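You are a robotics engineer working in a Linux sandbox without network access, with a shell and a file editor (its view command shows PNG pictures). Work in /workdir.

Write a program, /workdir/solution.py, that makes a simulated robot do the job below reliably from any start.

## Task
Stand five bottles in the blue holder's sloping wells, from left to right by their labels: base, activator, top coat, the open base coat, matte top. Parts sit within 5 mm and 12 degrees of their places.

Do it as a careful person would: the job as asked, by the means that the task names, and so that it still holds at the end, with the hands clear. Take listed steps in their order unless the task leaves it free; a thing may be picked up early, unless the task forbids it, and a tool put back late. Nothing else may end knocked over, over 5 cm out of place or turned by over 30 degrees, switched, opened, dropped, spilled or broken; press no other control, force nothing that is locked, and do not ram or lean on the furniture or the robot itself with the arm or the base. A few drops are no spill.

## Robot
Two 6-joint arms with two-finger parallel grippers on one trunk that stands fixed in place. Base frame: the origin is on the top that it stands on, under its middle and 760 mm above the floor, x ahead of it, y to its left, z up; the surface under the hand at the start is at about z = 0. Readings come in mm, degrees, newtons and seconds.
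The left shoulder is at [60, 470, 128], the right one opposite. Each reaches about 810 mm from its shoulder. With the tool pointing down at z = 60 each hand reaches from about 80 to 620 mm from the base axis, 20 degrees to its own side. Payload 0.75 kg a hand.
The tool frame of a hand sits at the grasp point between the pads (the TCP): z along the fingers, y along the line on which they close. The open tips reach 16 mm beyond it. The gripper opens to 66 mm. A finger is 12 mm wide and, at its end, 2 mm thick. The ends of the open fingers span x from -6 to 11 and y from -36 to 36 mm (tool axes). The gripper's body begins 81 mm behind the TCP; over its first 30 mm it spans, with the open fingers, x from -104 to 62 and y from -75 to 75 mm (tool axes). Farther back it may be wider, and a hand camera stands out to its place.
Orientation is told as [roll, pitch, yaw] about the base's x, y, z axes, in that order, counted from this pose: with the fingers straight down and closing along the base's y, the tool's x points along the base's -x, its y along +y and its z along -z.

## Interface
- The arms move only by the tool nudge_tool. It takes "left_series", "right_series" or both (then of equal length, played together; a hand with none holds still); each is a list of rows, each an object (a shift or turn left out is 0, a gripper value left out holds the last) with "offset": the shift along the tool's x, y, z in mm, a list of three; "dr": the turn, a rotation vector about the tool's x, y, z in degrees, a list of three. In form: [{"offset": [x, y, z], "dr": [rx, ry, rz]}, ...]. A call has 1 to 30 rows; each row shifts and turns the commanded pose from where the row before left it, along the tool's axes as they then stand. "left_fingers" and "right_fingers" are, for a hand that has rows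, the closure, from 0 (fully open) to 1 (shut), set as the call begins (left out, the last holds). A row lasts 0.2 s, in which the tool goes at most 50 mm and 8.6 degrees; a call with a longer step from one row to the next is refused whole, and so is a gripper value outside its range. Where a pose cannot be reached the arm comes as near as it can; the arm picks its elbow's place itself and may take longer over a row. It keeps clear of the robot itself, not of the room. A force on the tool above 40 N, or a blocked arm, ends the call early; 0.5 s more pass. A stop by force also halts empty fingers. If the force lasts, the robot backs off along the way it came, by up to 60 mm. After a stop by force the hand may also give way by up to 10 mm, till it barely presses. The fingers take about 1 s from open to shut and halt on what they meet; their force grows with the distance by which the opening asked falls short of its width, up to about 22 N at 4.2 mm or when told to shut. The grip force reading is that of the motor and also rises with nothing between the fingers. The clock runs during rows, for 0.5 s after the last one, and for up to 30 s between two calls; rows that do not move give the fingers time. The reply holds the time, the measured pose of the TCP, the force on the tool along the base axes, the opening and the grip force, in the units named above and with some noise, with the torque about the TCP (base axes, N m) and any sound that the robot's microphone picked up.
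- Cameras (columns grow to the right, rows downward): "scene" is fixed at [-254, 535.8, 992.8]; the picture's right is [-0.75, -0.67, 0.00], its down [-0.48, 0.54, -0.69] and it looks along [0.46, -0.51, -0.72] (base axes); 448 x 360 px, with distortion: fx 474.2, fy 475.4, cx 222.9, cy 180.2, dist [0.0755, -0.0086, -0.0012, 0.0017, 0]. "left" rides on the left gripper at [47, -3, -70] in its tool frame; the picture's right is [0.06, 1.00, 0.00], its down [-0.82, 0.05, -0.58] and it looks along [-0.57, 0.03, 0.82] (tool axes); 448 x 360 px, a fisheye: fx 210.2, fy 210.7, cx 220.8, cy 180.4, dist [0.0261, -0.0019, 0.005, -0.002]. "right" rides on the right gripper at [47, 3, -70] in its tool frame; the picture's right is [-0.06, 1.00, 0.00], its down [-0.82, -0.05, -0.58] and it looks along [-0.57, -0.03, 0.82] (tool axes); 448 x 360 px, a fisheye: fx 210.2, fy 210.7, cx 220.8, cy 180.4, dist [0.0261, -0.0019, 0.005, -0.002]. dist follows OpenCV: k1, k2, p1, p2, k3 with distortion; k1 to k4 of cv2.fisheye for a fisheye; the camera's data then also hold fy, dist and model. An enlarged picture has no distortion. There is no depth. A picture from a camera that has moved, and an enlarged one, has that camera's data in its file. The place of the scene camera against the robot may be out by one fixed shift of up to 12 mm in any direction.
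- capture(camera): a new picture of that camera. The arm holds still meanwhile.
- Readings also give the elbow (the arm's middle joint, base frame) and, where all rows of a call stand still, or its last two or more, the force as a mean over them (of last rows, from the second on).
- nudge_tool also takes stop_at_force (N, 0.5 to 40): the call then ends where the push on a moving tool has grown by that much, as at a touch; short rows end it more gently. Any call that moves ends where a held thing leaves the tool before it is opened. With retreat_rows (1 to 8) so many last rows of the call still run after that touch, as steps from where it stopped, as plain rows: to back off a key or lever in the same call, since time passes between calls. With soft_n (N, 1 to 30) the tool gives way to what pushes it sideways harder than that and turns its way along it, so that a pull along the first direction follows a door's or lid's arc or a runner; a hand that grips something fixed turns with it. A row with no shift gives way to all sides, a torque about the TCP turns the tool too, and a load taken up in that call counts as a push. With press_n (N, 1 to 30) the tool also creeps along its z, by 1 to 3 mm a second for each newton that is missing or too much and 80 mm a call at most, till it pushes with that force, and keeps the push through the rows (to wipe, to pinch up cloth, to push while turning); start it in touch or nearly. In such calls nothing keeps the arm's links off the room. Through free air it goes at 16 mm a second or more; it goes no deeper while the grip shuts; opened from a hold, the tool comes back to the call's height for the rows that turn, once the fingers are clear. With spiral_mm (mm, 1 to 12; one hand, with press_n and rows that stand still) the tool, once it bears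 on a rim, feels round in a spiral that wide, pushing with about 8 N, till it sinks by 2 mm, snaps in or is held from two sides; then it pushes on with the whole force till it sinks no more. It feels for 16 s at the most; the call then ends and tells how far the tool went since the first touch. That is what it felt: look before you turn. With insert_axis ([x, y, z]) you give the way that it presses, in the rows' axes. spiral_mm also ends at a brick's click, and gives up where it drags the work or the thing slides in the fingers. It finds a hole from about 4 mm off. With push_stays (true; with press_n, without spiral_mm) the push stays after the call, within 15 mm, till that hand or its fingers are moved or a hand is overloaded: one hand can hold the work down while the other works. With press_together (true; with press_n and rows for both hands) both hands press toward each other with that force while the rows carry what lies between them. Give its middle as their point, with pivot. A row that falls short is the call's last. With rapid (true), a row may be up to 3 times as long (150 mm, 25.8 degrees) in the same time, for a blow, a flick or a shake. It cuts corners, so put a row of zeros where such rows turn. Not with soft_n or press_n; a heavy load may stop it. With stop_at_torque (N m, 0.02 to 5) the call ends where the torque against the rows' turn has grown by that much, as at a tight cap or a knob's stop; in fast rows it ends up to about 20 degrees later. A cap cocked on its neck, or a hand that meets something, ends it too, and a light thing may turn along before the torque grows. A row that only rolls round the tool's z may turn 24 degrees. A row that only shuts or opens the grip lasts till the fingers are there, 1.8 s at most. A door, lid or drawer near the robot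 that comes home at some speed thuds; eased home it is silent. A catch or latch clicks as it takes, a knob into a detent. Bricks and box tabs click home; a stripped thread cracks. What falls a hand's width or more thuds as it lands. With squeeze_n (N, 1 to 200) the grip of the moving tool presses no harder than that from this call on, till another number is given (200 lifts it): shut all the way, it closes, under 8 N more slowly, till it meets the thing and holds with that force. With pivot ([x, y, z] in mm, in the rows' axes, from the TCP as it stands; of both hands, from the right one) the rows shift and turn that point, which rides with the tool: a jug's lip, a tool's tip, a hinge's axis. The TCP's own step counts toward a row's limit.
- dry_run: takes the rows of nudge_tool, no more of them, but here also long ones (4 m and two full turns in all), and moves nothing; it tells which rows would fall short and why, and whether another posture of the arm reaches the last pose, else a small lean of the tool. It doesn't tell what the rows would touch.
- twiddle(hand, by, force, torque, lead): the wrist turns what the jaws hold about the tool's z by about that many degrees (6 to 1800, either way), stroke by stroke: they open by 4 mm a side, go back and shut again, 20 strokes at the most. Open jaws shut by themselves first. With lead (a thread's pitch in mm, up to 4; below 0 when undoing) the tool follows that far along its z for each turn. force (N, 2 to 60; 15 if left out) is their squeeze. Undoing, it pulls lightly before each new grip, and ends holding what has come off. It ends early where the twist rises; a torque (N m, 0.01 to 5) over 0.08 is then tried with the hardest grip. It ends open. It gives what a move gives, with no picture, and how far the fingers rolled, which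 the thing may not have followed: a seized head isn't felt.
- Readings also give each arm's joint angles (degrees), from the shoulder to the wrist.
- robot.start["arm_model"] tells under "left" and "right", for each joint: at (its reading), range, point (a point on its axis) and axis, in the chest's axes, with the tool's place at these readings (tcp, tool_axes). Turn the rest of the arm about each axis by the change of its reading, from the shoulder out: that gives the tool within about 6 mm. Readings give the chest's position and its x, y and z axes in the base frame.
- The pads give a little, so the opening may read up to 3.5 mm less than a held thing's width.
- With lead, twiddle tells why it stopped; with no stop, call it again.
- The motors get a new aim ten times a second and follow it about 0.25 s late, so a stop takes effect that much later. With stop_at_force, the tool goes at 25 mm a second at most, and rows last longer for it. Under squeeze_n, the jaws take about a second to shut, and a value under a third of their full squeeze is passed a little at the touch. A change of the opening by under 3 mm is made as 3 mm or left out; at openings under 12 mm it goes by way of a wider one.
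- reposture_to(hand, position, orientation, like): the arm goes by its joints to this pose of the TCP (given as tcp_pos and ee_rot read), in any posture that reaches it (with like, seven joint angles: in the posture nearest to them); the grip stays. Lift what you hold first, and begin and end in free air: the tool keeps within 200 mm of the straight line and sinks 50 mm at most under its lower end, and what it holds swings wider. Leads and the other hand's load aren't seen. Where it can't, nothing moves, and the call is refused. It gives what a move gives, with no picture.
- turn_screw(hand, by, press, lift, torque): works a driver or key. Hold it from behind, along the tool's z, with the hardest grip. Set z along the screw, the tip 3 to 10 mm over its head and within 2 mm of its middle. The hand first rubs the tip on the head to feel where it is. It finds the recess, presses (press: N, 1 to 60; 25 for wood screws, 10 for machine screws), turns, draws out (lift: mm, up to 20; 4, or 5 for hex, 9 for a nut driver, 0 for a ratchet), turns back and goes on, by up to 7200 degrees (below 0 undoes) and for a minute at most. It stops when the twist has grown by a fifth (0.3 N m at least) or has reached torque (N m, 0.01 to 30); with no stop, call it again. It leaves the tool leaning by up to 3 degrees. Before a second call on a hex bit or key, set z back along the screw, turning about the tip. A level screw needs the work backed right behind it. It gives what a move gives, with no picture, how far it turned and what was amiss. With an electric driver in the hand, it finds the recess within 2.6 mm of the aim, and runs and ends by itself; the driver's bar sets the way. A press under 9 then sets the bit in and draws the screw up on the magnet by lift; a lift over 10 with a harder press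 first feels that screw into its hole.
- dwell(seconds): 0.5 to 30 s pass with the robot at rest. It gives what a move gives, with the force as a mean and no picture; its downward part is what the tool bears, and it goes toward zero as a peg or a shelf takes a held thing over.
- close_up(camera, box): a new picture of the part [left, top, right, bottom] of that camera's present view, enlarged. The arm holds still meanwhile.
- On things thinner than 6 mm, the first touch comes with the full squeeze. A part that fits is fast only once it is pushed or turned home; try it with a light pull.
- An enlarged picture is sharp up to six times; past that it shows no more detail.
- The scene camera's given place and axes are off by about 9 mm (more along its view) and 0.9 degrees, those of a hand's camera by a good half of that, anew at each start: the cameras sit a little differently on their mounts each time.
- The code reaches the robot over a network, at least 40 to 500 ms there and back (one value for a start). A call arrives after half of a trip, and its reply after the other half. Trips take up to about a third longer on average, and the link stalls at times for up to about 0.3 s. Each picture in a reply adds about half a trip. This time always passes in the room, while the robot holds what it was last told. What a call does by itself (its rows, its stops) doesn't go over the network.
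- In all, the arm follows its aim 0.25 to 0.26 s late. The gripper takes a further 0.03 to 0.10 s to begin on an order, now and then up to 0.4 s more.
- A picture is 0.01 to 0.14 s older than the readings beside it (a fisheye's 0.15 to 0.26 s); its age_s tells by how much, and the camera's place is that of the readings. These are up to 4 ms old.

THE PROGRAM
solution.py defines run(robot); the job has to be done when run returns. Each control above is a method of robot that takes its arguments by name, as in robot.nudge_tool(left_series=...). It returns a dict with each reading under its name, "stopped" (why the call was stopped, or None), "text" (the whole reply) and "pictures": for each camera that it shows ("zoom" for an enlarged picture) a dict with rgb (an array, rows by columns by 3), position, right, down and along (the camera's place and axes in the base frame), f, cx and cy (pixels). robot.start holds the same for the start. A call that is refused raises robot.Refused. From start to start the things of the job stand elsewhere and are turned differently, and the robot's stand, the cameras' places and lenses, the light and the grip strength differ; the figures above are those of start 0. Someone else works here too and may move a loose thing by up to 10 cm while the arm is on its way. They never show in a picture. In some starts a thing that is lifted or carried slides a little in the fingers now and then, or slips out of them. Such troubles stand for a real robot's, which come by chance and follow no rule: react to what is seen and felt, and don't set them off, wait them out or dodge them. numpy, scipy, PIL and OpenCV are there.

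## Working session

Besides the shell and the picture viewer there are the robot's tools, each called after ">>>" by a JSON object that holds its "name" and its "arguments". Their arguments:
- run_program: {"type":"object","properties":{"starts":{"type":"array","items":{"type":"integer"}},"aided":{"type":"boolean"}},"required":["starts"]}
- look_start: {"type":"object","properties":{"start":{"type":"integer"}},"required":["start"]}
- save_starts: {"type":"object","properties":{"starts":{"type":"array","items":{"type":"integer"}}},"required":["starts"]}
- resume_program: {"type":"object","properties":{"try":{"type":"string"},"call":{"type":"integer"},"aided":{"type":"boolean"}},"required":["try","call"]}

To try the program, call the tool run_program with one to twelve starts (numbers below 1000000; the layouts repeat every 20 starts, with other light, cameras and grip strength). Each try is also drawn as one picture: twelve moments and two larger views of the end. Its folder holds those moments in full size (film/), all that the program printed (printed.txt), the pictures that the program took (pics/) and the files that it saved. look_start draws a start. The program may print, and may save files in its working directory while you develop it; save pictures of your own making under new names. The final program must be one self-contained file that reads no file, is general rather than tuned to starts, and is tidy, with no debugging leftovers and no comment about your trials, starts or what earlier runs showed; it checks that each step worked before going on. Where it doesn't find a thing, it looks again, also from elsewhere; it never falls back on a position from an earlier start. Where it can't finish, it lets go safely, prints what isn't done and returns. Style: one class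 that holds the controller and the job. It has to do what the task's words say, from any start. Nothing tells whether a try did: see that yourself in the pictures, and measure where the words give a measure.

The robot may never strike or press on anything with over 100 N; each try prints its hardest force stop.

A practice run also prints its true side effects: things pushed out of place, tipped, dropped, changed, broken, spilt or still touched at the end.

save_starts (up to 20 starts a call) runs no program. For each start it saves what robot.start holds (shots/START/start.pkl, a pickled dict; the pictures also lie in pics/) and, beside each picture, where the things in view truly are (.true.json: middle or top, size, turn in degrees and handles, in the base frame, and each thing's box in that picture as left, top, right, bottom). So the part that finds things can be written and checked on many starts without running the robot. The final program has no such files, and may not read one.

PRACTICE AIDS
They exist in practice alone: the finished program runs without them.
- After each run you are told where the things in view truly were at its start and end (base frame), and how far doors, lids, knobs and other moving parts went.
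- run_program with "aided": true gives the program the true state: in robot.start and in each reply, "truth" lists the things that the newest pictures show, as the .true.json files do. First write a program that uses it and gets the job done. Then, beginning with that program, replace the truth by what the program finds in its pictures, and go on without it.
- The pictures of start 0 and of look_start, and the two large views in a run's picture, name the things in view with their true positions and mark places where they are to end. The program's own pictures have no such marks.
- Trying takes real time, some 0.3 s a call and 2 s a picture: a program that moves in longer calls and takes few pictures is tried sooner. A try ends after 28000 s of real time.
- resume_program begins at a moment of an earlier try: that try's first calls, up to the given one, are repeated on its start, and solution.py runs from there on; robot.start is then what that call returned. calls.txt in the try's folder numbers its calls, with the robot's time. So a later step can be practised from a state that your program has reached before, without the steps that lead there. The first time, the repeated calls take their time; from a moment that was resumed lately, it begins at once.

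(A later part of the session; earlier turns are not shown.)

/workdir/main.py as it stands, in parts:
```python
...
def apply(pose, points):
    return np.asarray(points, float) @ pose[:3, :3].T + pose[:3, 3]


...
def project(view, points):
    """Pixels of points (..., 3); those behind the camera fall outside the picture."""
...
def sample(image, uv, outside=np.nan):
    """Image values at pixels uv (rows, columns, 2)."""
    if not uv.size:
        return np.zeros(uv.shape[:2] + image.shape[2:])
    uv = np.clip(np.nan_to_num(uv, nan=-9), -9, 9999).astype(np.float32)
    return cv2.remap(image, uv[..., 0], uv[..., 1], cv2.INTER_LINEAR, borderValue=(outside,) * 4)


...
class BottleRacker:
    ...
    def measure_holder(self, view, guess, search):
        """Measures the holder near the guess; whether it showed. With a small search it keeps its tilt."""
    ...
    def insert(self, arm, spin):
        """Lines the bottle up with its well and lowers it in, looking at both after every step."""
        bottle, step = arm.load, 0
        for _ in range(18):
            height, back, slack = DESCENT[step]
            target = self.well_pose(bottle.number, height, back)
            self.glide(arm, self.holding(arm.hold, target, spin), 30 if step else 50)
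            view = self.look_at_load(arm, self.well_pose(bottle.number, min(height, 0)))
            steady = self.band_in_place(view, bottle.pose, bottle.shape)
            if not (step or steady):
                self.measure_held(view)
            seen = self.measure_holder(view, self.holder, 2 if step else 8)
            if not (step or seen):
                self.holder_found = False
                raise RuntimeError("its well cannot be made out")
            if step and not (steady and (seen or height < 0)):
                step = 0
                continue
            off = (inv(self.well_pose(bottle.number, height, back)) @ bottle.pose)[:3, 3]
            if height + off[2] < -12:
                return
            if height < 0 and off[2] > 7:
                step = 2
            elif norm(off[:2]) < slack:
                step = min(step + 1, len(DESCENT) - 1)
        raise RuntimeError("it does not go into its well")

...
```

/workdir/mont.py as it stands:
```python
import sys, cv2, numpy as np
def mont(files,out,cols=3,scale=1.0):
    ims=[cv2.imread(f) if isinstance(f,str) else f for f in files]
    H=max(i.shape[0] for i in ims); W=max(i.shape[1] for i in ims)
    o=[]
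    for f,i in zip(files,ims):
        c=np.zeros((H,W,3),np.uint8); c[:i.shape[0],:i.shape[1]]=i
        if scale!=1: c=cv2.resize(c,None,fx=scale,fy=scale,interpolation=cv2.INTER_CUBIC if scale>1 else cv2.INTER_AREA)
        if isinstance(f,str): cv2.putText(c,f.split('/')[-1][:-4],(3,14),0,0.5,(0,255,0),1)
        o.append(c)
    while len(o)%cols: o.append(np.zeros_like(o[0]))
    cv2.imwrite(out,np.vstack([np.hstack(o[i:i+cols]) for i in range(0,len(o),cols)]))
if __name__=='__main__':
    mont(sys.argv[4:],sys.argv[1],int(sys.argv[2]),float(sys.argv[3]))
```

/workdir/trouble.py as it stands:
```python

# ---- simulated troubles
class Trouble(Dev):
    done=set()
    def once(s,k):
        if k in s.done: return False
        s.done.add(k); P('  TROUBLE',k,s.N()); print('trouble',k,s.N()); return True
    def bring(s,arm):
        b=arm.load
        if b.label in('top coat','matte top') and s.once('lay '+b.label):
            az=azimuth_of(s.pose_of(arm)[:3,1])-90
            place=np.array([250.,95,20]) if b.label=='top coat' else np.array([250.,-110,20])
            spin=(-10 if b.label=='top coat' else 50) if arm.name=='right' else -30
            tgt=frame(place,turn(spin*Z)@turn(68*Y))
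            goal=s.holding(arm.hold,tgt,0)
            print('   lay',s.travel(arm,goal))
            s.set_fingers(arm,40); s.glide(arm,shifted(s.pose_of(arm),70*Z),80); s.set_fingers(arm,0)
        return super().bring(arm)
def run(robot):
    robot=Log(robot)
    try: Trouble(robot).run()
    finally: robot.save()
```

```bash
cd /workdir; sed -n '/== matte top 259/,$p' runs/019_start402/dev.txt | cut -c1-190 | grep -v "spots\|colours\|read" | sed -n 8,110p
```

```text
     fit 271 open 4 0.64 [-14.3 -10.2  12.3 -68.6  43.1  -3. ] [ 258.7 -116.2   12.3] ax[0.55 0.82 0.16]
  plan matte top [ 259.3 -111.7   15.6] ax[0.65 0.76 0.  ] 3 [('left', 49, 78), ('right', 49, 78), ('right', 49, 86)] 0.5s
   travel 274 left [306.2 -56.9 105.6] ax[-0.13 -0.16 -0.98] True err [-0.4 -0.1  4.9 -0.7  0.3 -0.3] lean [-1.17 -2.19]
     fit 275 dark 1 1.00 [-6.7  5.1 -2.9 -0.7  0.6 -0.7] [ 252.6 -106.6   12.8] ax[ 0.66  0.75 -0.02]
    glide 277 err [-1.4 -0.1 11.1 -0.9  0.2 -0.1] F [2.5, -5.6, 0.2] gap 34.0
     fit 278 dark 1 0.98 [-0.1  1.3  1.  -0.4  0.3 -0.2] [ 252.5 -105.3   13.7] ax[ 0.66  0.75 -0.02]
    glide 279 err [-1.8  1.8 -0.9  0.4  0.2 -0.1] F [2.2, -4.5, -0.3] gap 34.0
     fit 280 dark 1 0.97 [ 0.1 -0.2 -0.1 -0.1  0.1 -0. ] [ 252.7 -105.4   13.6] ax[ 0.66  0.75 -0.03]
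    glide 281 err [-1.  -0.2  0.7  0.  -0.1 -0.2] F [0.1, -0.5, 0.9] gap 34.0
     fit 282 dark 1 0.98 [-0.1  0.4 -0.2 -0.1  0.1 -0. ] [ 252.5 -105.1   13.5] ax[ 0.66  0.75 -0.03]
    glide 284 err [-0.3  1.5 -2.5 -0.1  0.2  0.3] F [-1.3, 1.9, -2.2] gap 15.2
     fit 285 dark 1 1.00 [-0.5 -0.1  0.3 -0.4  0.3 -1.1] [ 252.1 -106.5   61.9] ax[ 0.68  0.73 -0.03]
     hold [78.4 -1.4 -5.6 -1.4 54.8]
   travel 285 left [418.4 -84.1 148.6] ax[ 0.79 -0.17 -0.59] False err  lean [-1.17 -2.19]
   travel 285 left [418.6 -83.3 148.5] ax[ 0.76 -0.3  -0.58] False err  lean [-1.17 -2.19]
   travel 285 left [418.8 -82.6 148.4] ax[ 0.71 -0.43 -0.56] False err  lean [-1.17 -2.19]
  FAILED matte top 285
   travel 288 left [288.9 -63.9  42.5] ax[-0.15 -0.18 -0.97] True err [ 1.6  0.   1.2 -0.1 -0.1  0.1] lean [-1.17 -2.19]
    glide 289 err [ 0.1 -0.7 -0.3 -0.1 -0.1  0.3] F [-0.6, 1.3, 1.7] gap 15.2
    glide 291 err [ 1.  -1.5  2.2 -0.3 -0.2 -0. ] F [-0.2, 0.9, -2.3] gap 29.2
    glide 293 err [ 0.4 -1.   0.2 -0.   0.2  0.3] F [-3.3, 5.0, -1.3] gap 34.2
== matte top 293
  plan matte top [ 252.2 -104.2   13.7] ax[ 0.66  0.75 -0.03] 3 [('right', 48, 78), ('right', 48, 86), ('left', 48, 78)] 0.3s
   travel 296 right [301.8 -48.5 101.7] ax[-0.16 -0.18 -0.97] True err [ 1.3 -1.   3.   0.4  0.1  0.1] lean [-2.75  0.71]
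     fit 297 dark 1 1.00 [ 4.1  0.4  2.5  1.4 -1.1  3.2] [ 256.2 -103.8   16.3] ax[0.62 0.78 0.  ]
    glide 299 err [ 1.7  1.  10.1  1.5 -0.4  0.2] F [2.3, 4.3, -0.2] gap 34.0
     fit 300 dark 1 1.00 [-1.   1.   0.7 -0.3  0.3 -0.3] [ 255.2 -102.8   16.9] ax[ 0.63  0.78 -0.  ]
    glide 301 err [-0.5  0.5  1.5  0.5  0.1 -0.1] F [1.8, 3.0, -1.9] gap 34.0
     fit 302 dark 1 1.00 [-0.2  0.4  0.  -0.   0.  -0.1] [ 255.  -102.4   16.9] ax[ 0.63  0.78 -0.  ]
    glide 303 err [ 0.9  0.9  2.7  0.2 -0.1 -0.1] F [0.9, 0.3, 1.0] gap 34.0
     fit 304 dark 1 0.98 [ 0.   0.3 -0.2 -0.1  0.1 -0.1] [ 255.  -102.2   16.7] ax[ 0.63  0.78 -0.01]
    glide 305 err [-0.3 -1.  -2.1  0.  -0.  -0.2] F [-2.2, -4.0, 0.7] gap 34.0
     fit 306 dark 1 0.99 [-0.3 -0.1  0.3  0.  -0.   0. ] [ 254.8 -102.3   17. ] ax[ 0.63  0.78 -0.01]
    glide 308 err [ 0.  -1.5  1.1 -0.2 -0.2  0.2] F [0.8, 0.5, -1.8] gap 15.2
     fit 309 dark 1 1.00 [ 1.2  0.4  0.4 -0.3  0.2  1.4] [ 255.  -100.7   61.5] ax[ 0.61  0.79 -0.01]
     hold [78.3  1.2 -8.   1.  55.3]
   travel 311 right [416.4 -83.8 150.1] ax[ 0.79 -0.16 -0.59] True err [ 1.   1.3  3.1 -0.4 -0.4  0.6] lean [-2.75  0.71]
     holderfit 313 0.96 [ 2.2  1.9 -0.4 -1.4 -0.  -0.9] [418.5   3.2  33.5] REL [-28.1  -5.   53.3] [ 0.5 -1.6]
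  insert spin -8
    glide 314 err [-0.4  0.3  1.1 -0.2 -0.1 -0. ] F [-2.4, -2.6, -0.3] gap 15.2
     holderfit 315 0.00 [0. 0. 0. 0. 0. 0.] [418.5   3.2  33.5] REL [-8.1  0.1 32.1] [ 0.1 -0.2]
    glide 316 err [-0.6  0.1 -0.2 -0.1 -0.1  0.2] F [-1.9, -3.4, -0.8] gap 15.2
    glide 317 err [ 0.4  0.4 -1.7 -0.1 -0.1  0.2] F [0.4, 0.0, -2.8] gap 15.2
  FAILED matte top 317
   travel 321 right [289.7 -59.4  49.8] ax[-0.13 -0.16 -0.98] True err [-1.   0.3  0.5  0.1  0.5  0. ] lean [-1.76 -0.35]
    glide 322 err [-0.1 -0.1 -0.2  0.4 -0.2 -0.1] F [0.7, 0.8, -0.5] gap 15.2
    glide 324 err [ 0.6  0.2 -0.8  0.1 -0.2 -0.4] F [0.0, -0.7, -1.7] gap 29.2
    glide 326 err [-0.1  0.8  0.2  0.3 -0.1  0.1] F [0.2, 0.7, -0.9] gap 34.2
== matte top 326
   travel 329 left [300. 130. 200.] ax[ 0.42 -0.07 -0.91] True err [ 1.3  2.9 -3.   0.6  0.5  0.3] lean [-1.17 -2.19]
   spot_holder 330 (array([414.,   0.,  30.]), -5)
     holderfit 331 0.93 [-2.4 -5.  -1.1 -0.3  0.2  2.4] [412.3  -4.1  28.7]
   travel 333 left [328.8  -0.3 128.3] ax[ 0.64 -0.03 -0.77] True err [-1.9 -2.3 -0.  -0.5  0.3 -0.5] lean [-0.82 -2.09]
   spot_holder 334 (array([418.,  12.,  30.]), -5)
     holderfit 335 0.98 [ -1.4 -12.6   1.9   0.5   0.1   3.1] [416.8  -1.4  32.1]
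   travel 338 right [333.3   1.3 131.7] ax[ 0.64 -0.02 -0.77] True err [ 1.5  1.1 -1.6  0.1  0.5 -0.1] lean [-1.76 -0.35]
   spot_holder 339 (array([418.,  12.,  30.]), -5)
     holderfit 340 0.99 [ -2.1 -11.3   0.9   1.5   0.4   2.7] [416.7  -2.   31.6]
  shift [-2.58 -3.53 -1.32] [array([-0.96, -2.59,  0.  ]), array([-2.92,  0.72,  0.  ])]
  plan matte top [ 255.  -102.3   17.7] ax[ 0.63  0.78 -0.01] 3 [('right', 51, 86), ('left', 51, 78), ('right', 51, 78)] 0.3s
   travel 342 right [293.  -55.1 108.7] ax[-0.05 -0.06 -1.  ] True err [-0.6 -1.6 -1.2 -0.4  0.5  0.2] lean [-2.92  0.72]
     fit 343 dark 1 1.00 [ 0.3 -1.6 -0.5  0.7 -0.5 -0.1] [ 255.2 -103.9   17.2] ax[0.63 0.78 0.  ]
    glide 345 err [-0.   0.1  0.8  0.1  0.2 -0. ] F [1.0, 0.3, 1.1] gap 34.0
     fit 346 dark 1 0.97 [-0.5  1.1  0.3 -0.3  0.2 -0.2] [ 254.7 -102.8   17.5] ax[ 0.63  0.78 -0.  ]
    glide 347 err [ 0.3  0.8  0.9  0.3 -0.2 -0.2] F [0.1, -0.1, 0.3] gap 34.0
     fit 348 dark 1 0.99 [-0.3 -0.   0.4 -0.2  0.2 -0. ] [ 254.3 -102.9   17.9] ax[ 0.63  0.77 -0.01]
    glide 349 err [-1.  -0.2  0.4 -0.2  0.2  0.1] F [0.7, 0.5, 0.6] gap 34.0
     fit 350 dark 1 0.99 [-0.   0.3  0.1 -0.1  0.1 -0.2] [ 254.3 -102.5   18.1] ax[ 0.63  0.77 -0.01]
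    glide 352 err [ 0.9  0.2  7.1  0.7 -0.3 -0.1] F [0.6, -0.1, -2.7] gap 15.2
     fit 353 dark 1 1.00 [ 0.4  0.5  0.3 -0.2  0.2 -0.8] [ 252.8 -102.8   57.1] ax[ 0.64  0.76 -0.03]
     hold [86.6 -0.9 -6.3 -0.8 53. ]
   travel 355 right [417.1 -84.1 147.4] ax[ 0.86 -0.18 -0.47] True err [ 1.1  0.2  0.9 -0.1 -0.1 -0. ] lean [-2.92  0.72]
     holderfit 357 0.85 [ 2.6  1.2 -1.2 -0.8  0.6 -0.3] [420.5   1.1  31.9] REL [-31.2  -3.2  55.7] [-0.5 -0.8]
  insert spin -8
    glide 358 err [ 1.4 -0.  -0.  -0.1  0.   0.2] F [-0.4, -2.9, 0.0] gap 15.2
     holderfit 359 0.00 [0. 0. 0. 0. 0. 0.] [420.5   1.1  31.9] REL [-10.1   0.1  32.2] [-0.  -0.2]
    glide 360 err [-0.3  0.1  0.3 -0.2 -0.1 -0. ] F [-0.5, -2.3, -0.1] gap 15.2
    glide 361 err [-1.  -0.9  1.   0.2 -0.3  0.1] F [0.7, 1.1, -2.9] gap 15.2
  FAILED matte top 361
   travel 365 right [288.  -61.5  48.7] ax[-0.04 -0.06 -1.  ] True err [-0.9 -1.3 -1.1  0.2  0.4 -0.2] lean [-2.8  -0.28]
    glide 366 err [-1.4  1.4  0.2  0.2  0.1 -0.2] F [-0.6, 0.1, 0.1] gap 15.2
    glide 368 err [ 0.9  1.9  0.1  0.2 -0.1 -0.4] F [0.8, 0.3, -1.4] gap 29.2
    glide 370 err [-1.2 -0.7  0.3 -0.2  0.3  0.3] F [0.5, 0.5, -1.0] gap 34.2
== matte top 370
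   travel 373 left [300. 130. 200.] ax[ 0.42 -0.07 -0.91] True err [-0.   2.1 -0.7  0.1  0.1 -0.2] lean [-0.96 -2.59]
   spot_holder 374 (array([414.,  -4.,  30.]), -5)
     holderfit 375 0.94 [-1.5 -2.   0.1 -0.4 -0.1  2.4] [412.1  -4.8  28.9]
   travel 377 left [328.6  -1.1 128.5] ax[ 0.64 -0.03 -0.77] True err [ 0.7 -2.6 -0.4 -0.6  0.1 -0.5] lean [-0.84 -2.18]
   spot_holder 378 (array([418.,   8.,  30.]), -5)
     holderfit 379 0.99 [-1.5 -9.4  1.6  0.4  0.1  3.1] [416.8  -2.1  31.8]
   travel 382 right [333.2   0.7 131.4] ax[ 0.64 -0.02 -0.77] True err [ 2.5  0.  -1.4 -0.2  0.1  0.2] lean [-2.8  -0.28]
   spot_holder 383 (array([422.,  12.,  30.]), -5)
     holderfit 384 0.99 [ -4.6 -12.1   2.6   1.   -0.5   2.8] [416.6  -1.9  32. ]
  shift [-2.68 -3.43 -1.24] [array([-0.92, -2.59,  0.  ]), array([-2.9,  0.8,  0. ])]
  plan matte top [ 255.9 -104.1   17.9] ax[ 0.63  0.78 -0.01] 3 [('left', 50, 78), ('right', 50, 86), ('right', 50, 78)] 0.3s
   travel 387 left [302.2 -47.2 106.9] ax[-0.14 -0.17 -0.98] True err [ 0.6  2.8  3.2 -0.3  0.6  0. ] lean [-0.92 -2.59]
     fit 388 dark 1 1.00 [-2.  -6.9 -5.5  0.2 -0.2 -0.3] [ 253.8 -111.    12.4] ax[ 0.64  0.77 -0.01]
    glide 390 err [-0.9 -0.9  5.4 -0.3  0.3 -0.4] F [-1.5, 2.0, 0.5] gap 34.0
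     fit 391 dark 1 1.00 [-0.3  1.7  0.4 -0.7  0.5 -0. ] [ 253.5 -109.3   12.9] ax[ 0.64  0.77 -0.02]
    glide 392 err [-2.   1.4 -0.9  0.   0.3 -0.2] F [0.7, -0.5, 0.9] gap 34.0
     fit 393 dark 1 0.99 [ 0.2  0.4  0.7 -0.1  0.1 -0. ] [ 253.8 -109.    13.6] ax[ 0.64  0.77 -0.03]
    glide 394 err [-0.9  1.  -3.5  0.1  0.2 -0.3] F [0.1, -1.4, 1.5] gap 34.0
     fit 395 dark 1 0.99 [ 0.1  0.1 -0.1 -0.1  0.1 -0. ] [ 253.9 -108.9   13.4] ax[ 0.64  0.77 -0.03]
```

```bash
cd /workdir; ls runs/019_start402/pics | grep "^31[2-5]\|^35[6-9]"; python3 mont.py v/a.png 3 1 runs/019_start402/pics/31[2-5]* 2>&1 | tail -1; python3 mont.py v/a.png 3 1 $(ls runs/019_start402/pics/31[2-5]*.png)
```

```text
312_zoom.json
312_zoom.png
313_left.json
313_left.png
315_zoom.json
315_zoom.png
AttributeError: 'NoneType' object has no attribute 'shape'
```

View /workdir/v/a.png

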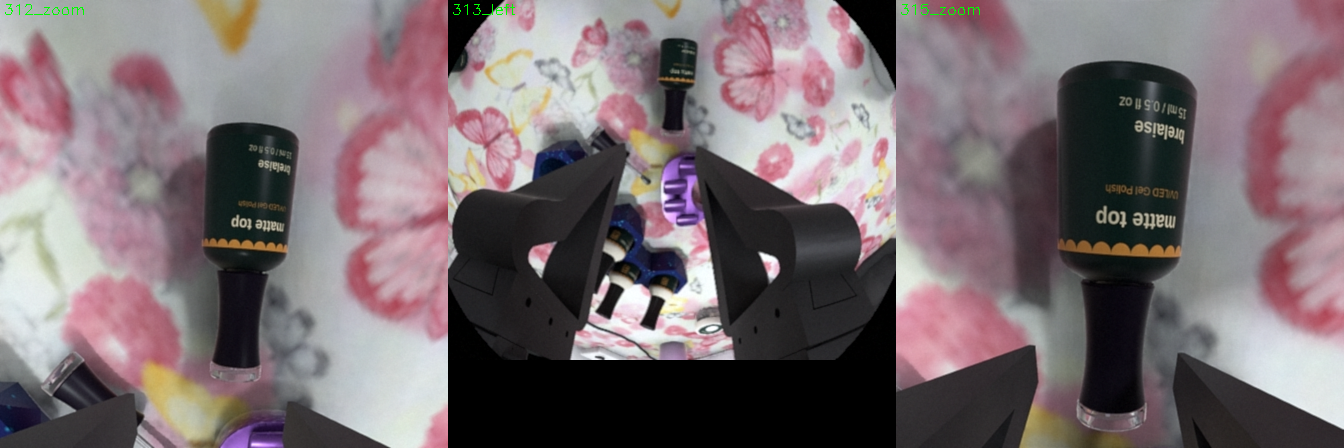

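```bash
cd /workdir; python3 mont.py v/a.png 4 0.9 runs/019_start402/fit313.jpg runs/019_start402/fit315.jpg runs/019_start402/fit357.jpg runs/019_start402/fit359.jpg
```

```text
(no output)
```

View /workdir/v/a.png

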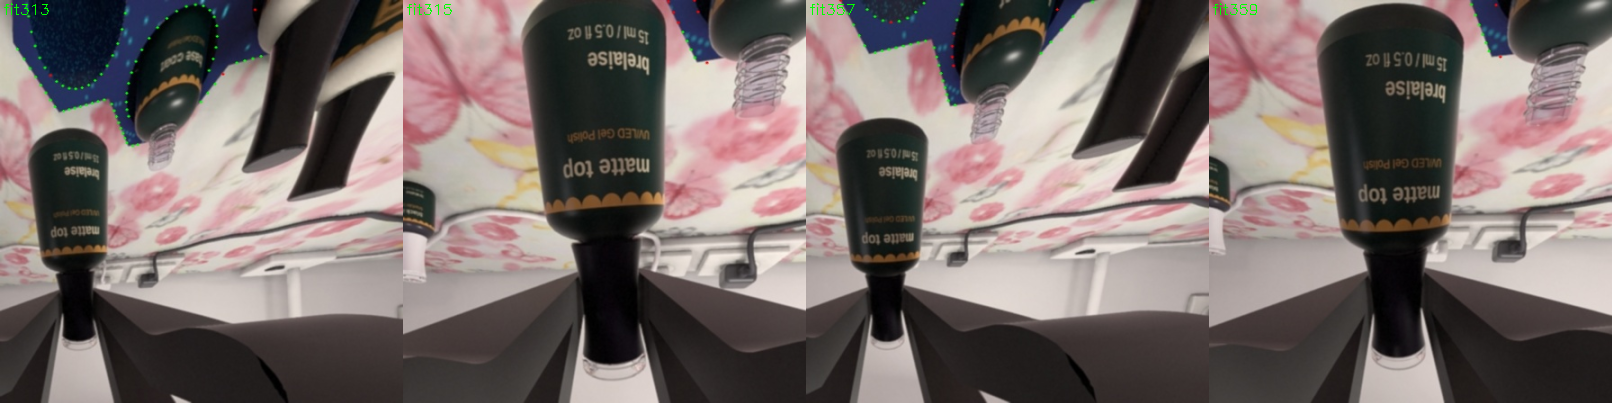

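```bash
cd /workdir; python3 - <<'E'
s=open('main.py').read()
def rep(a,b):
    global s
    assert s.count(a)==1,(s.count(a),a)
    s=s.replace(a,b)
rep('''            seen = self.measure_holder(view, self.holder, 2 if step else 8)
            if not (step or seen):
                self.holder_found = False
                raise RuntimeError("its well cannot be made out")
            if step and not (steady and (seen or height < 0)):
''','''            # Under a steep hold the well lies outside the picture, and its last measurement stands.
            outside = np.isnan(sample(view.rgb, project(view, target[None, None, :3, 3] - height * target[:3, 2]))).any()
            known = self.measure_holder(view, self.holder, 2 if step else 8) or outside
            if not (step or known):
                self.holder_found = False
                raise RuntimeError("its well cannot be made out")
            if step and not (steady and (known or height < 0)):
''')
rep('''            outside = np.isnan(sample(view.rgb, project(view, target[None, None, :3, 3] - height * target[:3, 2]))).any()
''','''            outside = np.isnan(sample(view.rgb, project(view, apply(target, [[-height * Z]])))).any()
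''')
open('main.py','w').write(s)
E
cat main.py dev3.py trouble.py > solution.py; cp solution.py sol20.py; python3 -c "import solution; print(solution.run)"; sed -n '/== matte top 241/,$p' runs/019_start405/dev.txt | cut -c1-190 | grep "holderfit\|hold \|plan" | tail -12
```

```text
<function run at 0x7ff0a3f19e40>
  plan matte top [252.1 -92.2  12.8] ax[ 0.66  0.75 -0.  ] 4 [('left', 48, 78), ('right', 48, 78), ('left', 48, 86)] 0.3s
     hold [78.5  0.7 -6.9  0.3 54.6]
  plan matte top [ 251.8 -104.2   28. ] ax[ 0.68  0.73 -0.02] 5 [('right', 47, 70), ('left', 47, 70), ('right', 47, 78)] 0.5s
     hold [70.6 -0.3 -5.4 -0.6 55.6]
     holderfit 293 0.89 [-1.5 -1.6  0.9  0.2 -0.1  0.2] [415.9  14.4  30.9] REL [-28.    2.6  54.3] [0.7 0.1]
     holderfit 295 0.94 [-1.   0.1 -0.7 -1.1 -0.5 -0.3] [414.1  16.2  31.9] REL [-8.7 -1.5 30.8] [ 0.8 -0.5]
     holderfit 297 0.91 [-0.4 -0.  -0.2  0.  -0.  -0. ] [413.7  16.2  31.7] REL [-4.6 -0.2 21.6] [-0.2  0.1]
     holderfit 299 0.76 [ 0.  -0.  -0.1  0.  -0.   0. ] [413.7  16.1  31.6] REL [-1.7 -0.7  7.9] [-0.1  0.3]
     holderfit 301 0.77 [-0.1 -0.1 -0.4 -0.   0.   0.2] [413.7  16.1  31.2] REL [-2.1  0.1  0.7] [-0.   0.2]
     holderfit 303 0.80 [-0.2  0.2 -0.1  0.1  0.   0. ] [413.5  16.2  31. ] REL [-1.  -0.6 -8.1] [-0.2  0.1]
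     holderfit 305 0.78 [0.  0.  0.2 0.1 0.  0. ] [413.5  16.2  31. ] REL [ -0.5  -0.9 -17.2] [0.3 0.7]
     holderfit 308 0.66 [ 0.3  1.2 -0.6  0.   0.   0.1] [413.8  17.4  30.4]
```

>>> {"name": "run_program", "arguments": {"starts": [402]}}

```text
start 402: the program ran to its end; ended at 455 s after 346 calls; force stops 0; side effects: none; picture: runs/020_start402/film.png
truly, at the start (base frame, mm): dip base bottle middle [222.0, 105.0, 26.0], turned -60.0 degrees; activator bottle middle [211.0, -49.0, 26.0], turned -117.0 degrees; top coat bottle middle [313.0, 150.0, 26.0], turned -57.0 degrees; base coat gel bottle middle [283.0, -140.0, 26.0], turned -97.0 degrees; matte top coat bottle middle [212.0, 33.0, 26.0], turned -72.0 degrees; top coat brush cap middle [313.0, 150.0, 42.0], turned -57.0 degrees; lilac powder lid middle [325.0, 225.0, 28.0], turned -75.0 degrees; white powder lid middle [415.0, 235.0, 28.0], turned -65.0 degrees; green-stand nail tip middle [311.0, -246.0, 36.0], turned -20.0 degrees; activator brush cap middle [211.0, -49.0, 42.0], turned -117.0 degrees; base coat gel brush cap middle [349.0, -57.0, 9.0], turned 11.0 degrees; lilac powder jar middle [325.0, 225.0, 15.0], turned -75.0 degrees; white powder jar middle [415.0, 235.0, 15.0], turned -65.0 degrees; gold-stand nail tip middle [236.0, -216.0, 36.0], turned -28.0 degrees; teal marble ink brush cap middle [435.0, -265.0, 40.0], turned -115.0 degrees; dip base brush cap middle [222.0, 105.0, 42.0], turned -60.0 degrees
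truly, at the end (base frame, mm): dip base bottle middle [404.0, 83.0, 35.0], turned -86.0 degrees; activator bottle middle [427.0, 40.0, 35.0], turned -94.0 degrees; top coat bottle middle [403.0, 0.0, 35.0], turned -93.0 degrees; base coat gel bottle middle [426.0, -40.0, 35.0], turned -84.0 degrees; matte top coat bottle middle [403.0, -82.0, 35.0], turned -100.0 degrees; blue-stand nail tip middle [246.0, -335.0, 36.0], turned 5.0 degrees; silver-stand nail tip middle [229.0, -275.0, 36.0], turned -10.0 degrees; black-stand nail tip middle [326.0, -310.0, 36.0], turned 10.0 degrees; blue tip stand middle [245.0, -335.0, 18.0], turned 5.0 degrees; emery board middle [215.0, 430.0, 2.0], turned -87.0 degrees; buffing block middle [235.0, 265.0, 13.0], turned -102.0 degrees; nail art brush middle [215.0, -456.0, 4.0], turned 86.0 degrees; silver tip stand middle [228.0, -275.0, 18.0], turned -10.0 degrees; dip tray middle [325.0, 325.0, 8.0], turned -10.0 degrees; green-stand nail tip middle [311.0, -246.0, 36.0], turned -20.0 degrees; black tip stand middle [325.0, -310.0, 18.0], turned 10.0 degrees
truly, parts that move: sanding bit turns from 0 (shut) to 360 (open) degrees: 0 at the start, 0 to 0 on the way, 0 at the end
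   SLID activator 100 [  0.5   4.3 -22.6] [-2.7 -2.8]
trouble lay top coat 150
   lay False
top coat: it has slipped out of the fingers
    at call 155
letting go: top coat is not in its well
    at call 162
   SLID top coat 186 [  0.2  -1.  -19.6] [-0.9  0.1]
trouble lay matte top 263
   lay True
matte top: it has slipped out of the fingers
    at call 270
letting go: matte top is not in its well
    at call 277
matte top: this hand cannot reach the well
    at call 303
All five bottles are in.
```

```bash
cd /workdir; cat main.py dev3.py > solution.py; cp solution.py sol21.py; python3 -c "import solution; print(solution.run)"; grep -c Trouble solution.py
```

```text
<function run at 0x7f173dbc60c0>
0
```

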